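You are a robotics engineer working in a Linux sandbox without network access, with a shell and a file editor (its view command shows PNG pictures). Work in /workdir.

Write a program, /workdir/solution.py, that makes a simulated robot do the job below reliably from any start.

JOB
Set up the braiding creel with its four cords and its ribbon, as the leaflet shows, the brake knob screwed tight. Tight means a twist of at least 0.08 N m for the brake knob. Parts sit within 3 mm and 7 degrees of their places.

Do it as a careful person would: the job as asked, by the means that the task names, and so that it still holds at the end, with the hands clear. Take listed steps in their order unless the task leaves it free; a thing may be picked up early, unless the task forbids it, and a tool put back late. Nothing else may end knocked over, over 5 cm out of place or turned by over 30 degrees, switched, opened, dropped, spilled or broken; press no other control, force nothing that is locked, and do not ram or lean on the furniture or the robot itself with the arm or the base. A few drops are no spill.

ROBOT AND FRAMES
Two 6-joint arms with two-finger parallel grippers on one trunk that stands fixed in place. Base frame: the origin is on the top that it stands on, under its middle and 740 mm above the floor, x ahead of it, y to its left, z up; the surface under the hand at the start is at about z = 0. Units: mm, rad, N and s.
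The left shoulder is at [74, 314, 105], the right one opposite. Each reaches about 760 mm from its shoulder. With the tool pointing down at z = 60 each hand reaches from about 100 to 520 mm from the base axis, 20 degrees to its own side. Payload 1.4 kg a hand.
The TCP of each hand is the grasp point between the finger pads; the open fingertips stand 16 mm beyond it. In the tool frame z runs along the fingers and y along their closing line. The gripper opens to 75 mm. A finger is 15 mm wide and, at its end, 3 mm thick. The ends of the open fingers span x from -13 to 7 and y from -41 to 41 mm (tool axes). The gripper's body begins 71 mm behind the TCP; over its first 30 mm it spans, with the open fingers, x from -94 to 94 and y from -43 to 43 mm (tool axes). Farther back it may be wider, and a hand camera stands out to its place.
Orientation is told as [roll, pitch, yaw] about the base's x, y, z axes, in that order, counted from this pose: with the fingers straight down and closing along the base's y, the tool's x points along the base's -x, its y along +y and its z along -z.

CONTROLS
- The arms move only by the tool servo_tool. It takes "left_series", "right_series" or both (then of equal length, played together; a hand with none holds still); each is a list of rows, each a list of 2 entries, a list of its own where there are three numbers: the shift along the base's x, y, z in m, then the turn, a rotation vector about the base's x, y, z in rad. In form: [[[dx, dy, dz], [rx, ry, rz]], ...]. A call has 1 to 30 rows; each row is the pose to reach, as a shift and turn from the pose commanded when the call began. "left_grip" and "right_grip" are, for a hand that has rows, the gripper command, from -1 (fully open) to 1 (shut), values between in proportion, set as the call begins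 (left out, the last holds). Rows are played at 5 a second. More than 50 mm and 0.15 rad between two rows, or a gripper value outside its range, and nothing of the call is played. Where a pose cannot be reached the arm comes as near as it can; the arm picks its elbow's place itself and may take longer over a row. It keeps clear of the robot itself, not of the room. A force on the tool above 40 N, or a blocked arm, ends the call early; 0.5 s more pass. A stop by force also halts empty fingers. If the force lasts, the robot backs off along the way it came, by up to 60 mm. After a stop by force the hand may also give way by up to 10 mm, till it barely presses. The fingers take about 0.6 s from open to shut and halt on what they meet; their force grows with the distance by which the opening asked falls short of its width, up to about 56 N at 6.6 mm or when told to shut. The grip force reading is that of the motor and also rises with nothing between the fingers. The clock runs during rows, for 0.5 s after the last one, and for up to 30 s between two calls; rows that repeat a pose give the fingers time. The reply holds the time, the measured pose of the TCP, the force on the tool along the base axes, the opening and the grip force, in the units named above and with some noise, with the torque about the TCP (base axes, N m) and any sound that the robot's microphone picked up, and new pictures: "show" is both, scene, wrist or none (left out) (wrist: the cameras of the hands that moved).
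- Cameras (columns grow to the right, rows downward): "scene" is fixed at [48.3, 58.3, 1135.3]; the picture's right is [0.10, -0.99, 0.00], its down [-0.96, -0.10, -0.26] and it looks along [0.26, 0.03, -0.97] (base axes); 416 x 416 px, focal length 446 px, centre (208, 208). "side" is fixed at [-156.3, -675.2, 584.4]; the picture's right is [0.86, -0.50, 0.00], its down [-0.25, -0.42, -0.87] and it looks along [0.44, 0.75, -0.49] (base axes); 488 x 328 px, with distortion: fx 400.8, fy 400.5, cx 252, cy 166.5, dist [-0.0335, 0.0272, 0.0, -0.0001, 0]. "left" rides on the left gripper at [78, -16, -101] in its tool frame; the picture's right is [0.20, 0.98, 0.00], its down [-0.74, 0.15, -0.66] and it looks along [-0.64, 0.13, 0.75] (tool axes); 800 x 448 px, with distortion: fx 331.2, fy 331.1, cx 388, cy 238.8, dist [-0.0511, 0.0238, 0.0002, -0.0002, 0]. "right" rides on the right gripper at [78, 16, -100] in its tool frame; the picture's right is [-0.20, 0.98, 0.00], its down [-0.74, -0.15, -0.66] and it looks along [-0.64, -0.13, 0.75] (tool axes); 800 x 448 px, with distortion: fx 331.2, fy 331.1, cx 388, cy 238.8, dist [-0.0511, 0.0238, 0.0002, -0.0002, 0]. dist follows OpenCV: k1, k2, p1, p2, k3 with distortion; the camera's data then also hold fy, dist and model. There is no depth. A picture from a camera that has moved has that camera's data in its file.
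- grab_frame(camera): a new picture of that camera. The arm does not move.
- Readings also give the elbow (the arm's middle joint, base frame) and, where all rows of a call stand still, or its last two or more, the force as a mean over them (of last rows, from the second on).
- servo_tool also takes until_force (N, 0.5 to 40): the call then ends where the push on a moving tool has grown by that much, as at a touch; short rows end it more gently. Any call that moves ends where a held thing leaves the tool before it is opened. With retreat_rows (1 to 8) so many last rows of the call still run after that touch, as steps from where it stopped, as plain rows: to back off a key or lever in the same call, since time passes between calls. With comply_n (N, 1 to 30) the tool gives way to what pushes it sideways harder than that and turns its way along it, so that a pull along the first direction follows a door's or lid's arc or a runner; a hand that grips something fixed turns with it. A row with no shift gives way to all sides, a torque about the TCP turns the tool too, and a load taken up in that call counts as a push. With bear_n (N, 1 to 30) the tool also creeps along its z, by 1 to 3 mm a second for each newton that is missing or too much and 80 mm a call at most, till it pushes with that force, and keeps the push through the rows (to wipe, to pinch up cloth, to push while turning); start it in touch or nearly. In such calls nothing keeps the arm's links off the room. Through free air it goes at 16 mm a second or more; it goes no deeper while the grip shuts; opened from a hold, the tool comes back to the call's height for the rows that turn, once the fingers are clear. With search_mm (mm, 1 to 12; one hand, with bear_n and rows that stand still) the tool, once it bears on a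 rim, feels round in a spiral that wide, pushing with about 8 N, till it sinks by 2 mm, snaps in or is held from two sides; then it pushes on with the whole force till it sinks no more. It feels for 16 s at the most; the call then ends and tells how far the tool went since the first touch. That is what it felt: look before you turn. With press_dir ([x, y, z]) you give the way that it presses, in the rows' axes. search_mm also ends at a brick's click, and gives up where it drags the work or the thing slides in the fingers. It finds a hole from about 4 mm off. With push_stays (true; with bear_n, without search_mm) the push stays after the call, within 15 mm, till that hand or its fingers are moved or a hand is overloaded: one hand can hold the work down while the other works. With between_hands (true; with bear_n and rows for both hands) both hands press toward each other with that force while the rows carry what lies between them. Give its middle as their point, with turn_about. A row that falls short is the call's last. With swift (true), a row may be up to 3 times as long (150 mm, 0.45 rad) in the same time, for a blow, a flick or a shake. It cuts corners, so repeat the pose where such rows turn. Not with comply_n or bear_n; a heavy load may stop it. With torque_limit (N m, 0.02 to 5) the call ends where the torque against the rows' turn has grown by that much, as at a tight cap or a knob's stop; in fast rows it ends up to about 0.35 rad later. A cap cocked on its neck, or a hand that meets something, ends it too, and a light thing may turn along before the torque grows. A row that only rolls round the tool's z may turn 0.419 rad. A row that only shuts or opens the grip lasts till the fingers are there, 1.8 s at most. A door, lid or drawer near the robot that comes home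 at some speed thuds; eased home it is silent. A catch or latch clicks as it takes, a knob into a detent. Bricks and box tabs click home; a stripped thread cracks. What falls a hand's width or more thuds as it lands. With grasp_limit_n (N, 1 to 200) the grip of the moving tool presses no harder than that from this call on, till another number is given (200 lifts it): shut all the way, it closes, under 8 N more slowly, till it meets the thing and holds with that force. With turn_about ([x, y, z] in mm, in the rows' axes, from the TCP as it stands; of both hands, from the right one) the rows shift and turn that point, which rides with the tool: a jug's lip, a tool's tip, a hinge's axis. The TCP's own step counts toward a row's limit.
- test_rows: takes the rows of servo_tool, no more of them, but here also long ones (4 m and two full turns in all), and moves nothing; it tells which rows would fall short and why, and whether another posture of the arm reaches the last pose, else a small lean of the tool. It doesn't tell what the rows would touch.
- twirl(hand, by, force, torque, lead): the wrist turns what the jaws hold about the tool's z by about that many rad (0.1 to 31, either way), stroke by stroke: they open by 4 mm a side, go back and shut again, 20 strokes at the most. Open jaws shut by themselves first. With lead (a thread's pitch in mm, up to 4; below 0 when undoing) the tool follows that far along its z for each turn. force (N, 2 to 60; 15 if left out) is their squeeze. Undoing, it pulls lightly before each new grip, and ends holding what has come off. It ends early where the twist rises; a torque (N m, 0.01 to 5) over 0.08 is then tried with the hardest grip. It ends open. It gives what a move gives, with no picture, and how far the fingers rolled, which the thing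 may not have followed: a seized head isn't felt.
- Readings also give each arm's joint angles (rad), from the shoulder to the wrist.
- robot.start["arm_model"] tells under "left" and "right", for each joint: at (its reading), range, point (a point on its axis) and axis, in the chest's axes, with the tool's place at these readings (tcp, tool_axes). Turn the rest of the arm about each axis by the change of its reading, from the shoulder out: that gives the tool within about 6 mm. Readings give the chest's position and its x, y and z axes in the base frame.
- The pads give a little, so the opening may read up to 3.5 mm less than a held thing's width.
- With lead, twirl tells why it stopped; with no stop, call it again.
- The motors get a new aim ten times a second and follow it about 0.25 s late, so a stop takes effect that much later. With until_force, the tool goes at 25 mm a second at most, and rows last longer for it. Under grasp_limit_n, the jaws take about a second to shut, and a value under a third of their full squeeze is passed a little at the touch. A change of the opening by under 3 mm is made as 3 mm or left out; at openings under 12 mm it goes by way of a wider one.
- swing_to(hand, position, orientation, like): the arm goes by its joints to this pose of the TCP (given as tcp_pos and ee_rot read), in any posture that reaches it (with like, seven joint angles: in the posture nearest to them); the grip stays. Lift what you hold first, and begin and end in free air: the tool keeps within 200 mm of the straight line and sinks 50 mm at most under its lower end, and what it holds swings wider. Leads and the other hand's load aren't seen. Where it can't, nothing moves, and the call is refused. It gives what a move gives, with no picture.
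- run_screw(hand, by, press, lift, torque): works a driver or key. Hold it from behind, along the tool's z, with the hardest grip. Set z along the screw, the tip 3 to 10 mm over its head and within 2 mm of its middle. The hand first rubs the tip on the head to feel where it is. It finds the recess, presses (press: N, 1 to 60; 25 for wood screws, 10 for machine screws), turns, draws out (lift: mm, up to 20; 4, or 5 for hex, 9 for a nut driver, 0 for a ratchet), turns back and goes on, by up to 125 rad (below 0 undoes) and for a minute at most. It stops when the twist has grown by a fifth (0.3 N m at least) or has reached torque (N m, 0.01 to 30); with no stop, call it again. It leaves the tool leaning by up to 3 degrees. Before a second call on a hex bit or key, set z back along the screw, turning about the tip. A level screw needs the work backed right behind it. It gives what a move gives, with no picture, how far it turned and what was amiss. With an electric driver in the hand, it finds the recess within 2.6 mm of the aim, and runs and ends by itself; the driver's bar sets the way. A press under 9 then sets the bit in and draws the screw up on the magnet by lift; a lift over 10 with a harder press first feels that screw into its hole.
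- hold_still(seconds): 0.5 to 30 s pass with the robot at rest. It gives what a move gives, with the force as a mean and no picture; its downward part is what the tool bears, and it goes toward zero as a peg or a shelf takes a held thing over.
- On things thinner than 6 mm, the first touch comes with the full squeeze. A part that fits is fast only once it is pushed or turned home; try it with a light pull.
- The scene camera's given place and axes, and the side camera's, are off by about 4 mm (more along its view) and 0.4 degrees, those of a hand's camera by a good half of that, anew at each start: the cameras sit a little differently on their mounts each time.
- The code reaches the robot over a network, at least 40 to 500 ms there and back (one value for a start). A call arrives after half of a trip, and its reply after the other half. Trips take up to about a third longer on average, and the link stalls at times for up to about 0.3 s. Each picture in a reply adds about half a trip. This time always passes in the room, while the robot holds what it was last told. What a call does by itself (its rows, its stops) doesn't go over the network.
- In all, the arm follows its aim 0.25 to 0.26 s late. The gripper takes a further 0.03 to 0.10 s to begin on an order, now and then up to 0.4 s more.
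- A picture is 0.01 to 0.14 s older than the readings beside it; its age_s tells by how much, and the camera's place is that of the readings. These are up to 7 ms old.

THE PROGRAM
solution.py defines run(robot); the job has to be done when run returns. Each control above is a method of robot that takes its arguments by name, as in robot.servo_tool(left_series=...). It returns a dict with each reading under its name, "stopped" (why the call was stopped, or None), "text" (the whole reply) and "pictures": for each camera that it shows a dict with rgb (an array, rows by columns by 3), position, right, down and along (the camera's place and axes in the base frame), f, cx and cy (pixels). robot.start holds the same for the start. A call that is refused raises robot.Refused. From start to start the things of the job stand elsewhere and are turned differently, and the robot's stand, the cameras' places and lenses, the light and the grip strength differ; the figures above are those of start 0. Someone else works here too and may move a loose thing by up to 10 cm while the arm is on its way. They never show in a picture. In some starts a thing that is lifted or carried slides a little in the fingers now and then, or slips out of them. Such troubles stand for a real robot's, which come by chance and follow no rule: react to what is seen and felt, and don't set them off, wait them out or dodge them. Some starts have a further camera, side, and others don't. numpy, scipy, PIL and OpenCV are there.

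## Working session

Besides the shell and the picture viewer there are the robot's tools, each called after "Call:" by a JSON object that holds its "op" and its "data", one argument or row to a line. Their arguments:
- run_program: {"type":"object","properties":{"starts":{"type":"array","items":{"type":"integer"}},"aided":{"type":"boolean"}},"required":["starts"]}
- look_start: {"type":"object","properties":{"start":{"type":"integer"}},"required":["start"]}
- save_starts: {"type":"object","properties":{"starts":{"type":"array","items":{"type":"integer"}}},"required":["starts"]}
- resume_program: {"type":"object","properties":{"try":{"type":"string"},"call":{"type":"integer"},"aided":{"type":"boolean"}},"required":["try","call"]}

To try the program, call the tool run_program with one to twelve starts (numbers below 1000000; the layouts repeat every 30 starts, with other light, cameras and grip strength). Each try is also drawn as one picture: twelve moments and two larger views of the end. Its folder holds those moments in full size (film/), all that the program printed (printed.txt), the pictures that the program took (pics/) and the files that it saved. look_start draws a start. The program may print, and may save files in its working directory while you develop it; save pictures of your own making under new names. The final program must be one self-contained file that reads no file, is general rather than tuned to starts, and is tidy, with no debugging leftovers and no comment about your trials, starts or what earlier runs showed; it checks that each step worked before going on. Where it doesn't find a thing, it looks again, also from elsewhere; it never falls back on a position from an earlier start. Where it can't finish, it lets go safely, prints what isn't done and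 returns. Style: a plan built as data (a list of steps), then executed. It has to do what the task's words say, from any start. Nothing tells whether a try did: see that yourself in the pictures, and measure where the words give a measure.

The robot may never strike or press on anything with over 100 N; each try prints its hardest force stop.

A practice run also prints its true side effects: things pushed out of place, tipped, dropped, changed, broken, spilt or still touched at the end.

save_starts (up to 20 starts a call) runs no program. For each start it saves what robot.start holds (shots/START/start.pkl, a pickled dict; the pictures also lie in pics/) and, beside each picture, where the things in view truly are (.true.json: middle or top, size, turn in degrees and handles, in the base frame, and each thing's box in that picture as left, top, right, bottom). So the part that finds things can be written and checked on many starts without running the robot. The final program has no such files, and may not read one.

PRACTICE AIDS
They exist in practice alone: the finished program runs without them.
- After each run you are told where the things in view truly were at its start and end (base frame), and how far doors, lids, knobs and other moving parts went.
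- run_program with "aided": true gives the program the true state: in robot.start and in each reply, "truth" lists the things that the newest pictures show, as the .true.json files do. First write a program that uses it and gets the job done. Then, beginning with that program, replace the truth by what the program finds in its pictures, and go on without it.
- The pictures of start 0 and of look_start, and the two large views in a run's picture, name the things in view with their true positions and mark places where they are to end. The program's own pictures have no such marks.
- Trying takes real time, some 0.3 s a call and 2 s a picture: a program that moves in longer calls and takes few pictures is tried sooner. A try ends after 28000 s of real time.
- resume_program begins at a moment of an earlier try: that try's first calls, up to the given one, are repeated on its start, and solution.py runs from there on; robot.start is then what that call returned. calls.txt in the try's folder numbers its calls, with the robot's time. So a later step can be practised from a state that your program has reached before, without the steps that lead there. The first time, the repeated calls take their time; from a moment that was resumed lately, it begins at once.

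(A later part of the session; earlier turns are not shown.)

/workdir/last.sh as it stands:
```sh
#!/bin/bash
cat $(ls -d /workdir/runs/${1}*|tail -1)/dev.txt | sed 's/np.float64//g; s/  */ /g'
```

Call:
{"op": "run_program", "data": {
  "starts": [0],
  "aided": true
}}

```text
start 0: the program ran to its end; ended at 112 s after 61 calls; force stops 0; side effects: none; picture: runs/015_start0/film.png
truly, at the start (base frame, mm): creel base middle [390.0, 160.0, 61.0], turned 0.0 degrees; creel spindle middle [448.0, 512.0, 51.0], turned -178.0 degrees; cord bobbin middle [518.0, 498.0, 34.0], turned 35.0 degrees; creel spindle middle [513.0, 261.0, 51.0], turned 5.0 degrees; cord bobbin middle [319.0, 451.0, 34.0], turned 63.0 degrees; creel spindle middle [531.0, 390.0, 51.0], turned 6.0 degrees; cord bobbin middle [252.0, 353.0, 34.0], turned -113.0 degrees; creel spindle middle [500.0, 300.0, 52.0], turned -90.0 degrees; cord bobbin middle [352.0, 329.0, 34.0], turned -115.0 degrees; ribbon bobbin middle [377.0, -237.0, 18.0], turned 137.0 degrees; brake disc middle [343.0, -316.0, 15.0], turned -96.0 degrees; guide comb middle [460.0, -175.0, 36.0], turned -90.0 degrees; brake knob middle [526.0, -189.0, 20.0], turned 92.0 degrees; napkin middle [325.0, 663.0, 19.0], its own corners [[330.0, 776.0, 1.0], [367.0, 684.0, 1.0], [285.0, 569.0, 1.0], [240.0, 722.0, 1.0]], 33% lying open; blue work board middle [390.0, 100.0, 13.0], turned -90.0 degrees
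truly, at the end (base frame, mm): creel base middle [390.0, 160.0, 61.0], turned 0.0 degrees; creel spindle middle [448.0, 512.0, 51.0], turned -178.0 degrees; cord bobbin middle [518.0, 498.0, 34.0], turned 35.0 degrees; creel spindle middle [513.0, 261.0, 51.0], turned 5.0 degrees; cord bobbin middle [319.0, 451.0, 34.0], turned 63.0 degrees; creel spindle middle [531.0, 390.0, 51.0], turned 6.0 degrees; cord bobbin middle [252.0, 353.0, 34.0], turned -113.0 degrees; creel spindle middle [500.0, 300.0, 52.0], turned -90.0 degrees; cord bobbin middle [352.0, 329.0, 34.0], turned -115.0 degrees; ribbon bobbin middle [260.0, 28.0, 18.0], turned 180.0 degrees; brake disc middle [321.0, -10.0, 15.0], turned -90.0 degrees; guide comb middle [460.0, -175.0, 36.0], turned -90.0 degrees; brake knob middle [449.0, 34.0, 20.0], turned 117.0 degrees; blue work board middle [390.0, 100.0, 13.0], turned -90.0 degrees; napkin middle [325.0, 663.0, 19.0], its own corners [[330.0, 776.0, 1.0], [367.0, 684.0, 1.0], [285.0, 569.0, 1.0], [240.0, 722.0, 1.0]], 33% lying open; leaflet middle [674.0, 98.0, 133.0], turned -90.0 degrees
t call last):
  File "solution.py", line 1134, in run
    try: (globals().get('main') or _run)(px)
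         ~~~~~~~~~~~~~~~~~~~~~~~~~~~~~~~^^^^
  File "solution.py", line 1099, in main
    c=carry(w,get(s.kind),s.T,s.rise); w.insert(c.arm,c.goal,s)
  File "solution.py", line 1091, in carry
    if a is not c.arm: w.park(a)
                       ~~~~~~^^^
  File "solution.py", line 970, in park
    self.travel(arm, T)
    ~~~~~~~~~~~^^^^^^^^
  File "solution.py", line 955, in travel
    raise Trouble(f"the {arm.side} arm cannot reach there")
<run_path>.Trouble: the right arm cannot reach there
```

```bash
cd /workdir; ./last.sh | cut -c1-190 | awk '/=====/{n++} n!=2 && n!=3'
```

```text
 look l #4 d30.4 [ -2.7 1.4 -2.5 58.9 18.5 -22.1] 0.93/110 0.96/111 0.78/292 
 look l #6 d5.4 [ 0.6 2.8 0.2 14. -1.6 -1.9] 0.92/136 0.94/28 0.76/334 
 look r #11 d30.6 [ -13.3 7.2 0.8 35.7 -113.9 -29.2] 0.95/107 0.97/2 0.78/92 
 look r #13 d6.3 [-7.8 11.2 -9. -4. -3.6 -2.7] 0.94/164 0.93/33 0.84/283 
===== brake knob r t16 r-4/-4 c0.6
 look r #16 d6.5 [-2.2 -8.9 -3. 1.8 -3.1 -1. ] 0.96/160 
 locate brake knob 0.77/84 [ 0.1 -2.1 -0.2 -0.2 0.3 -0. ] [ 136.1 -351.1 9.3] err [ 0.1 -2.1 -0.2] tilt 0 yaw 92.0 z [9.0, 30.0]
 #17 miss [ 3.7 0.5 -1.4 1.1 -2.2 3.4] F [-1.6, -0.5, -0.4] M [0.0, -0.02, 0.02] w 48.0 0.1 
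 #18 miss [ 0.9 -1. -2.4 1. -2. -3.7] F [-0.4, -0.5, -1.3] M [0.04, 0.0, 0.05] w 48.0 0.2 
 #19 miss [-3. -0.6 5.3 3. -2.6 0.8] F [0.3, 0.1, 0.3] M [-0.02, 0.06, -0.03] w 48.0 0.0 
 look r #20 d3.2 [-0.4 -0.2 0.3 -3.8 1.2 -0.3] 0.96/140 
 locate brake knob 0.77/94 [-0.1 0.2 -0.2 -0.1 1. -0.2] [ 136. -350.9 9.2] err [ 0. -1.9 -0.3] tilt 0 yaw 92.0 z [9.0, 30.0]
 #21 miss [-0.5 -0.7 0.8 -0.6 1.6 -1.4] F [-3.1, -1.0, 0.2] M [0.03, 0.01, 0.02] w 48.0 0.1 
 #22 grip F [-3.5, -1.0, 0.7] M [-0.04, -0.01, 0.01] w 31.2 27.2 
 look r #23 d2.7 [ 0.5 0.4 0.9 0.3 -1.9 -0.1] 0.97/143 
 locate brake knob 0.61/56 [ 0.7 -0.2 -0.2 -0.2 1.3 -0.2] [ 136.7 -351.1 8.9] err [ 0.8 -2.1 -0.6] tilt 0 yaw 92.0 z [9.0, 30.0]
 #24 miss [-1.8 -1. -8.1 -2.8 16.2 -0.8] F [-1.9, -1.0, -1.7] M [0.01, -0.01, 0.04] w 31.2 27.5 [ 134.4 -352.2 20.7]
 look r #26 d3.1 [-3.5 -0.4 0.9 -4.8 -2.6 8. ] 0.94/58 0.90/33 0.89/262 held 0.90/61 [ -8.5 -148.2 24.4]err [-1.4 -1.1 1.9] tilt 1 yaw 120.0 z [22.0, 44.0]
 #27 miss [-2.5 -0.3 2.9 -3.3 11.2 0.6] F [-0.4, 0.5, 7.7] M [0.04, -0.11, 0.0] w 31.2 26.8 [ -2.7 -150.3 10.4]
 #28 grip F [-0.4, -0.1, 0.4] M [0.0, -0.01, -0.05] w 48.0 0.1 [ 0.7 -150.2 9. ]
 #29 miss [ 0.1 -0.2 -4.5 -4.2 7.5 -1.2] F [-0.1, 0.6, -0.8] M [0.02, -0.02, -0.03] w 48.0 0.1 
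 look r #30 d2.2 [-0.4 0.3 0.3 -1.6 -2.4 2.5] 0.95/63 0.89/31 0.85/311 
 locate brake knob 0.90/87 [ 0.2 0.3 0.4 4.1 -2.1 -1. ] [ -2.5 -150. 10.8] err [-1.4 -0. 1.3] tilt 0 yaw 120.0 z [9.0, 30.0]
===== ribbon bobbin l t16 r10/6 c0.7
Traceback (most recent call last):
 File "solution.py", line 1134, in run
 try: (globals().get('main') or _run)(px)
 ~~~~~~~~~~~~~~~~~~~~~~~~~~~~~~~^^^^
 File "solution.py", line 1099, in main
 c=carry(w,get(s.kind),s.T,s.rise); w.insert(c.arm,c.goal,s)
 File "solution.py", line 1091, in carry
 if a is not c.arm: w.park(a)
 ~~~~~~^^^
 File "solution.py", line 970, in park
 self.travel(arm, T)
 ~~~~~~~~~~~^^^^^^^^
 File "solution.py", line 955, in travel
 raise Trouble(f"the {arm.side} arm cannot reach there")
<run_path>.Trouble: the right arm cannot reach there

cpu 6 s, 61 calls
```

```bash
cd /workdir && ls && wc -l src/*.py && cat build.sh devtail.py xc.py e4.py
```

```text
ba.py
build.sh
cal.pkl
cal2.pkl
dev.py
devtail.py
e1.py
e2.py
e3.py
e4.py
g.pkl
last.sh
montage.py
pics
plot.py
replay.py
runs
shots
solution.py
src
start0
t1.py
t10.py
t11.py
t12.py
t13.py
t14.py
t2.py
t3.py
t4.py
t5.py
t6.py
t7.py
t8.py
t9.py
tr.py
v
vlib.py
xc.py
xlib.py
   86 src/a_head.py
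  137 src/b_shapes.py
  116 src/c_models.py
  183 src/d_view.py
  222 src/e_arm.py
   52 src/f_bench.py
  125 src/g_plan.py
  121 src/h_work.py
 1042 total
#!/bin/bash
# build.sh            -> final program;  build.sh dev [extra.py ...] -> with logging tail
cd /workdir
if [ -z "$1" ]; then cat src/*.py > solution.py; else shift; cat src/*.py "$@" devtail.py > solution.py; fi
python -c "compile(open('solution.py').read(),'s','exec')" && wc -l solution.py


import pickle, traceback, time as _time
np.set_printoptions(precision=3, suppress=True, linewidth=200)
_LOG = open('dev.txt', 'w') if 'OFFLINE' not in globals() else None
def P(*a):
    if _LOG is None: print(*a)
    else: print(*a, file=_LOG, flush=True)
def _slim(r):
    if not isinstance(r, dict): return r
    r = dict(r)
    if 'pictures' in r: r['pictures'] = {k: {a: b for a, b in p.items() if a != 'rgb'} for k, p in r['pictures'].items()}
    return r
class Proxy:
    def __init__(s, robot):
        s.r = robot; s.start = robot.start; s.Refused = robot.Refused; s.log = [('start', {}, _slim(robot.start))]; s.truth = robot.start.get('truth')
    def __getattr__(s, name):
        def call(**kw):
            try: rep = getattr(s.r, name)(**kw)
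            except s.Refused as e:
                s.log.append((name, kw, str(e))); P('REFUSED', name, e); raise
            s.log.append((name, kw, _slim(rep)))
            if rep.get('truth'): s.truth = rep['truth']
            extra = [l for l in rep.get('text', '').split('\n') if not l.startswith(('left_', 'right_', 'chest', 'time', 'left joints', 'right joints'))]
            if name != 'grab_frame' and (extra or rep.get('stopped')): P('  #%d %s:' % (len(s.log) - 1, name), ' | '.join(extra)[:400], rep.get('stopped'))
            return rep
        return call
_run = globals().get('run')
def run(robot):
    px = Proxy(robot); t = _time.process_time()
    try: (globals().get('main') or _run)(px)
    except Exception:
        P(traceback.format_exc()); print(traceback.format_exc()[-600:])
    finally:
        P('cpu %.0f s, %d calls' % (_time.process_time() - t, len(px.log) - 1))
        if _LOG is not None: pickle.dump(px.log, open('log.pkl', 'wb'))

KINDS={'creel spindle':SPINDLE,'guide comb':COMB,'cord bobbin':BOBBIN,'ribbon bobbin':RIBBON,'brake disc':DISC,'brake knob':KNOB}
K3=np.repeat([1,1e3],3)
def truth_parts(robot,T=None):
    t=[t for t in robot.start['truth'] if t['name']=='creel base'][0]; S=inverse(pose([*t['centre'][:2],0],turn(np.radians(t['yaw'])*Z))); out=[]
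    for t in T or robot.start['truth']:
        if t['name'] in KINDS:
            k=KINDS[t['name']]; p=Part(k,S@pose(t['centre'],turn(np.radians(t['yaw'])*Z))@pose(-k.height/2*Z)); p.t=t; out.append(p)
    return out
def instrument(robot):
    n=lambda:'#%d'%(len(robot.log)-1)
    def tr(part):
        if not robot.truth: return ''
        c=[p for p in truth_parts(robot,robot.truth) if p.kind is part.kind]
        if not c: return ''
        p=min(c,key=lambda p:np.linalg.norm(p.middle-part.middle)); return 'err %s tilt %s yaw %s z %s'%((apply(part.T,part.kind.height/2*Z)-apply(p.T,p.kind.height/2*Z)).round(1),p.t['tilt'],p.t['yaw'],p.t['foot_top_z'])
    l0=Bench.look
    def look(s,arm):
        v=l0(s,arm); d=v.dbg; P(' look',arm.side[0],n(),'d%.1f'%d[0],(d[1]*K3).round(1),' '.join('%.2f/%d'%x for x in d[2] if x[1]),('held %.2f/%d '%v.support(arm.held,s.bodies)+str(arm.held.p.round(1))+tr(arm.held)) if arm.held else ''); return v
    Bench.look=look
    c0=Bench.locate
    def locate(s,part,*a,**k):
        T=part.T; r=c0(s,part,*a,**k); P('  locate',part.kind.name,'%.2f/%d'%r,(gap(part.T,T)*K3).round(1),part.p.round(1),tr(part)); return r
    Bench.locate=locate
    def state(arm,t):
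        r=arm.reply; h=arm.side; P('    ',n(),t,'F',r[h+'_contact_force'],'M',r[h+'_moment'],'w',r[h+'_width'],r[h+'_finger_force'],'' if not arm.held else (arm.tool@arm.grasp)[:3,3].round(1))
    g0=Arm.go
    def go(s,T,*a,**k):
        g0(s,T,*a,**k); state(s,'miss %s'%(gap(s.tool,T)*K3).round(1))
    Arm.go=go
    r0=Arm.grip
    def grip(s,*a,**k): r0(s,*a,**k); state(s,'grip')
    Arm.grip=grip
    return state
def begin(robot):
    global state
    state=instrument(robot); w=Worker(robot); w.bench.parts=truth_parts(robot)
    for arm in w.arms:
        w.wake(arm)
        for v in ((-.2,260,230,.45),(-.75,300,230,.45)): w.travel(arm,w.viewpoint(arm,*v)); w.bench.look(arm)
        w.park(arm)
    return w
def showc(c):
    f=lambda T:np.degrees(c.arm.solve(T@inverse(c.grasp))[5]).round()
    return '%s t%d r%d/%d c%.1f'%(c.arm.side[0],np.degrees(np.arctan2(-c.grasp[0,2],-c.grasp[2,2])).round(),f(c.source),f(c.goal),c.cost)
def carry(w,part,goal,rise,arms=None):
    c=plan_carry(w.bench,arms or w.arms,part,part.T,goal,rise); P('=====',part.kind.name,showc(c))
    for a in w.arms:
        if a is not c.arm: w.park(a)
    w.take(part,c); return c

def main(robot):
    w=begin(robot); get=lambda k:[p for p in w.bench.parts if p.kind is k][0]
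    for k,spot in ((KNOB,(0,-150)),(DISC,(-70,-170)),(RIBBON,(-130,-130))):
        c=carry(w,get(k),pose((*spot,9)),20); w.set_down(c.arm,c.goal)
    for s in (Seat(RIBBON,POST,113,73),Seat(DISC,POST,113,91)):
        c=carry(w,get(s.kind),s.T,s.rise); w.insert(c.arm,c.goal,s)
    s=Seat(KNOB,POST,113,102); c=carry(w,get(KNOB),s.T,s.rise); arm=c.arm
    w.line_up(arm,c.goal,s); P('MARK',len(robot.log)-1)
    for h in (9,6,3):
        arm.go(w.holding(arm,c.goal,h),step=2,free=False); w.bench.look(arm)
```

```bash
cd /workdir && cat src/a_head.py src/b_shapes.py src/c_models.py
```

```text
"""Sets up the braiding creel as its leaflet shows.

The arms' readings are a few degrees off, so every fine move is guided by the hand's camera:
edge models of the creel, of the parts and of the fingers are fitted to its pictures.
Lengths are in mm, angles in rad, poses are 4 x 4 matrices in the creel's frame:
its origin is on the table under the middle of the base, x runs along the base, z up.
"""
from dataclasses import dataclass
from functools import cache
from itertools import accumulate, product

import cv2
import numpy as np
from scipy import ndimage
from scipy.spatial import ConvexHull
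from scipy.spatial.transform import Rotation

X, Y, Z = np.eye(3)
TOOL_DOWN = np.diag([-1.0, 1.0, -1.0])


class Trouble(Exception):
    """A step did not work out."""


# ---------------------------------------------------------------- poses

def unit(v):
    return v / np.maximum(np.linalg.norm(v, axis=-1, keepdims=True), 1e-9)


def cross(a, b):
    return a[..., [1, 2, 0]] * b[..., [2, 0, 1]] - a[..., [2, 0, 1]] * b[..., [1, 2, 0]]


def turn(rotvec):
    return cv2.Rodrigues(np.asarray(rotvec, float))[0]


def turn_of(R):
    return Rotation.from_matrix(R).as_rotvec()


def turn_onto(a, b):
    """The shortest turn that takes the direction a to b."""
    return turn(unit(cross(a, b)) * np.arccos(np.clip(a @ b, -1, 1)))


def pose(p=(0, 0, 0), R=np.eye(3)):
    T = np.eye(4)
    T[:3, :3], T[:3, 3] = R, p
    return T


def inverse(T):
    return pose(-T[:3, 3] @ T[:3, :3], T[:3, :3].T)


def apply(T, points):
    return np.asarray(points) @ T[:3, :3].T + T[:3, 3]


def nudged(T, twist):
    """T shifted by twist[:3] and turned about its own origin by twist[3:]."""
    return pose(T[:3, 3] + twist[:3], turn(twist[3:]) @ T[:3, :3])


def gap(T, T0):
    """The twist that nudges T0 to T."""
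    return np.r_[T[:3, 3] - T0[:3, 3], turn_of(T[:3, :3] @ T0[:3, :3].T)]


def raised(T, height):
    return pose(height * Z) @ T




def stride(T, T0):
    """The size of a move in mm, a turn counting as its arc at 200 mm."""
    return np.linalg.norm(gap(T, T0) * np.repeat([1, 200], 3))


def leaning(heading, tilt):
    """A tool that points down, its fingers leant by tilt toward the heading."""
    return turn(heading * Z) @ turn(-tilt * Y) @ TOOL_DOWN
# ---------------------------------------------------------------- shapes

def stitches(a, b):
    """Points a millimetre apart from a to b, each followed by the line's direction."""
    n = max(int(np.linalg.norm(b - a)), 1)
    return np.c_[a + np.outer((np.arange(n) + 0.5) / n, b - a), np.tile(unit(b - a), (n, 1))]


class Shape:
    """Convex solids (for hiding and clearance) and the edges that show in a picture."""

    def __init__(self, swell=-0.2):
        self.solids, self.walls, self.creases, self.swell = [], [], np.zeros((0, 6)), swell
        self.low, self.high = np.full(3, np.inf), np.full(3, -np.inf)
        self.middle, self.reach = np.zeros(3), 0.0

    def enclose(self, corners):
        self.low, self.high = np.minimum(self.low, corners.min(axis=0)), np.maximum(self.high, corners.max(axis=0))
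        self.middle, self.reach = (self.low + self.high) / 2, np.linalg.norm(self.high - self.low) / 2
        return self

    def hull(self, corners):
        corners = np.array(corners, float)
        self.solids.append((np.unique(ConvexHull(corners).equations.round(5), axis=0), None))
        return self.enclose(corners)

    def block(self, xs, ys, zs):
        return self.hull([(x, y, z) for x in xs for y in ys for z in zs])

    def line(self, *points):
        points = np.array(points, float)
        self.creases = np.vstack([self.creases, *map(stitches, points[:-1], points[1:])])
        return self

    def frame(self, xs, ys, z):
        (x0, x1), (y0, y1) = xs, ys
        return self.line((x0, y0, z), (x1, y0, z), (x1, y1, z), (x0, y1, z), (x0, y0, z))

    def ring(self, radius, z, at=(0, 0)):
        a = np.linspace(0, 2 * np.pi, int(2 * np.pi * radius), endpoint=False)
        c, s = np.cos(a), np.sin(a)
        ring = np.c_[at[0] + radius * c, at[1] + radius * s, z + 0 * a, -s, c, 0 * a]
        self.creases = np.vstack([self.creases, ring])
        return self

    def drum(self, radius, z0, z1, at=(0, 0), rims=(0, 1), wall=True):
        self.solids.append((np.array([(0, 0, 1, -z1), (0, 0, -1, z0)], float), (np.array(at), radius)))
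        self.enclose(np.array([(at[0] - radius, at[1] - radius, z0), (at[0] + radius, at[1] + radius, z1)]))
        if wall:
            self.walls.append((np.array(at, float), radius, z0, z1))
        for end in rims:
            self.ring(radius, (z0, z1)[end], at)
        return self

    def edges(self, eye, angle):
        """Points along the edges, about that angle apart as seen from the eye, and their tangents."""
        edges = [self.creases]
        for at, radius, z0, z1 in self.walls:
            dx, dy = eye[:2] - at
            half = np.arccos(min(radius / np.hypot(dx, dy), 1))
            for a in np.arctan2(dy, dx) + np.array([-half, half]):
                xy = at + radius * np.array([np.cos(a), np.sin(a)])
                edges.append(stitches(np.r_[xy, z0], np.r_[xy, z1]))
        edges = np.vstack(edges)
        share = np.minimum(1 / (angle * np.linalg.norm(edges[:, :3] - eye, axis=1)), 1)
        edges = edges[np.diff(np.floor(np.cumsum(share)), prepend=0) > 0]
        return edges[:, :3], edges[:, 3:]

    def hides(self, points, eye, swell):
        """Which points lie behind the solids, these being swollen by that much."""
        rays, hidden = unit(eye - points), np.zeros(len(points), bool)
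        near = np.linalg.norm(cross(points - self.middle, rays), axis=1) < self.reach + swell + 1
        if not near.any():
            return hidden
        p, d = points[near], rays[near]
        far = np.linalg.norm(eye - p, axis=1)
        for planes, round_ in self.solids:
            rate = d @ planes[:, :3].T + 1e-9
            t = (swell - p @ planes[:, :3].T - planes[:, 3]) / rate
            enter = np.where(rate < 0, t, 0).max(axis=1)
            leave = np.where(rate > 0, t, far[:, None]).min(axis=1)
            if round_:
                o, a = p[:, :2] - round_[0], (d[:, :2] ** 2).sum(axis=1) + 1e-9
                b = (o * d[:, :2]).sum(axis=1)
                root = np.sqrt(np.maximum(b * b - a * ((o * o).sum(axis=1) - (round_[1] + swell) ** 2), 0))
                enter, leave = np.maximum(enter, (-b - root) / a), np.minimum(leave, (root - b) / a)
            hidden[near] |= leave > enter + 0.01
        return hidden

    def distance(self, points):
        """The distance of each point from the solids (a little short near corners)."""
        least = np.full(len(points), np.inf)
        for planes, round_ in self.solids:
            out = (points @ planes[:, :3].T + planes[:, 3]).max(axis=1)
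            if round_:
                side = np.linalg.norm(points[:, :2] - round_[0], axis=1) - round_[1]
                out = np.where((out > 0) & (side > 0), np.hypot(out, side), np.maximum(out, side))
            least = np.minimum(least, out)
        return least


class Body:
    """A shape at a pose."""

    def __init__(self, shape, T):
        self.shape, self.T = shape, T

    @property
    def p(self):
        return self.T[:3, 3]

    @property
    def axis(self):
        return self.T[:3, 2]

    @property
    def middle(self):
        return apply(self.T, self.shape.middle)

    def hides(self, points, eye, swell):
        back = inverse(self.T)
        return self.shape.hides(apply(back, points), apply(back, eye), swell)

    def distance(self, points):
        return self.shape.distance(apply(inverse(self.T), points))


def clearance(points, bodies, enough=30.0):
    """The least distance from the points to the bodies, as far as it is under enough."""
    for body in bodies:
        local = apply(inverse(body.T), points)
        local = local[((local > body.shape.low - enough) & (local < body.shape.high + enough)).all(axis=1)]
        if len(local):
            enough = min(enough, body.shape.distance(local).min())
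    return enough




# ---------------------------------------------------------------- the creel, its parts and the hand

BOARD_TOP, RACK_TOP, PLATE_TOP, RAIL_TOP, PLATFORM_TOP, STUD_TOP = 9.0, 25.7, 33.0, 47.3, 73.0, 113.0
BOARD, BLUE = ((-160, 160), (-500, 380)), ((-156.7, 156.7), (-496.3, 376.3))
PLATE, RAIL = ((-140, 140), (-70, 70)), ((-61.4, 61.4), (-62.5, -41.5))
RACK, HOLDER = ((20, 131), (120, 221)), ((58, 82), (-400, -270))
RACK_HOLES = [(x, y) for x in (40, 110) for y in (140, 200)]
HOLES = [(112, -12), (66, 40), (-66, 40), (-112, -12)]
POST, SLOT = (0, 15), (0, -52)


def fixtures():
    """The board, the rack and the comb's holder on it, and the creel's base."""
    board = Shape().block(*BOARD, (0, BOARD_TOP)).frame(*BLUE, BOARD_TOP)
    rack = Shape().block(*RACK, (BOARD_TOP, RACK_TOP)).frame(*RACK, RACK_TOP)
    for at in RACK_HOLES:
        rack.ring(5.4, RACK_TOP, at)
    holder = Shape().block(*HOLDER, (BOARD_TOP, 23))
    base = Shape().block(*PLATE, (BOARD_TOP, PLATE_TOP)).frame(*PLATE, PLATE_TOP)
    for at in HOLES:
        base.ring(5.4, PLATE_TOP, at)
    base.block(*RAIL, (PLATE_TOP, RAIL_TOP)).frame(*RAIL, RAIL_TOP)
    base.frame((-55.5, 55.5), (SLOT[1] - 5.7, SLOT[1] + 5.7), RAIL_TOP)
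    base.drum(11.6, PLATE_TOP, PLATFORM_TOP - 8, POST, rims=())
    base.drum(18, PLATFORM_TOP - 1, PLATFORM_TOP, POST, rims=(1,), wall=False)
    base.drum(4, PLATFORM_TOP, STUD_TOP - 1, POST, rims=(1,))
    return [Body(shape, np.eye(4)) for shape in (board, rack, holder, base)]


def leaflet_room():
    """The room in which the leaflet leans behind the board."""
    return Body(Shape().hull([(x, y, z) for y in (-370, 250) for x, z in ((180, 0), (400, 0), (365, 270), (400, 270))]),
                np.eye(4))


def comb_shape():
    shape = Shape().block((-55, 55), (-4, 4), (0, 35))
    for y in (-4, 4):
        shape.line((-55, y, 54), (-55, y, 0), (55, y, 0), (55, y, 54))
    for tooth in ((8, 19.5), (25, 37), (43, 55)):
        for xs in np.outer((-1, 1), tooth):
            shape.block(xs, (-4, 4), (35, 54)).frame(xs, (-4, 4), 54)
    return shape


def reel_shape(radius, height, flange, winding, bore):
    shape = Shape().drum(radius, 0, flange, wall=False).drum(winding, flange, height - flange, rims=())
    return shape.drum(radius, height - flange, height, wall=False).ring(bore, height)


@dataclass(eq=False)
class Kind:
    name: str
    shape: Shape
    height: float
    width: float        # across the fingers
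    waists: tuple       # the heights at which it may be pinched, the best first


RIBBON = Kind("ribbon bobbin", reel_shape(28, 18, 1.5, 24, 5), 18, 56, (8,))
DISC = Kind("brake disc", Shape().drum(19, 0, 11).ring(5, 11), 11, 38, (6,))
KNOB = Kind("brake knob", Shape().drum(15.5, 7, 19, rims=(0,)).drum(14, 19, 21, rims=(1,), wall=False), 21, 32, (12,))
SPINDLE = Kind("spindle", Shape().drum(4.6, 0, 16, rims=(0,)).drum(12, 16, 26).drum(5, 26, 84), 84, 10, (62, 46))
BOBBIN = Kind("cord bobbin", reel_shape(22, 50, 3, 21, 5.7), 50, 44, (33,))
COMB = Kind("comb", comb_shape(), 54, 8, (30,))


class Part(Body):
    def __init__(self, kind, T):
        super().__init__(kind.shape, T)
        self.kind, self.seat = kind, None


PINCH = np.array([-2.0, 0, 8])      # the middle of the fingertips' pads in the tool frame
FINGER = np.array([(15, -9, 2.5), (-12, -26, 7.5), (-42, -50, 20), (-62, -94, 26), (-72, -94, 26)])  # z, back, thick
MOUNTS = {side: pose((78.2, -16.2 * sign, -101.3), Rotation.from_matrix(
    [[0.203 * sign, -0.739, -0.643], [0.979, 0.153 * sign, 0.133 * sign], [0, -0.657, 0.754]]).as_matrix())
    for side, sign in (("left", 1), ("right", -1))}


@cache
def hand_shape(width):
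    """The fingers at that opening and the gripper's body, in the tool frame."""
    shape = Shape(swell=2.5).block((-94, 6), (-50, 50), (-85, -60))
    for side in (-1, 1):
        for ends in zip(FINGER, FINGER[1:]):
            shape.hull([(x, side * (width / 2 + y), z)
                        for z, back, thick in ends for x in (back, 6.5) for y in (0, thick)])
    return shape


@cache
def hand_points(width):
    """Points all over the fingers, the gripper's body, its motor and its camera."""
    points = []
    for z in np.arange(15, -62, -6.0):
        back, thick = (np.interp(-z, -FINGER[:, 0], FINGER[:, column]) for column in (1, 2))
        points += [(x, side * (width / 2 + y), z) for x in np.linspace(back, 7, int(3 - back / 10))
                   for y in (0, thick) for side in (-1, 1)]
    points += product(np.linspace(-94, 7, 9), np.linspace(-50, 50, 9), [-60])
    points += product((-94, -44, 7), (-50, 0, 50), [-90])
    points += product((-78, -44, -10), (-32, 0, 32), (-130, -170, -210))
    points += product((70, 85, 100), (-32, -16, 0, 16, 32), (-95, -125))
    points += product((25, 40, 55), (-16, 0, 16), [-115])
    return np.array(points, float)


def finger_edges(width):
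    shape = Shape()
    for side in (-1, 1):
        for line in ([(6.4, 2.4, 14.1), (7.9, 5.4, -9.2)], [(7.9, 5.4, -12.2), (8.7, 20.2, -50)],
                     [(6.4, 2.4, 14.1), (6.4, 0, 14.1), (-5.5, 0, 14.4), (-25.5, 0, -12), (-40.3, 0, -35)]):
            shape.line(*[(x, side * (width / 2 + y), z) for x, y, z in line])
    return shape
```

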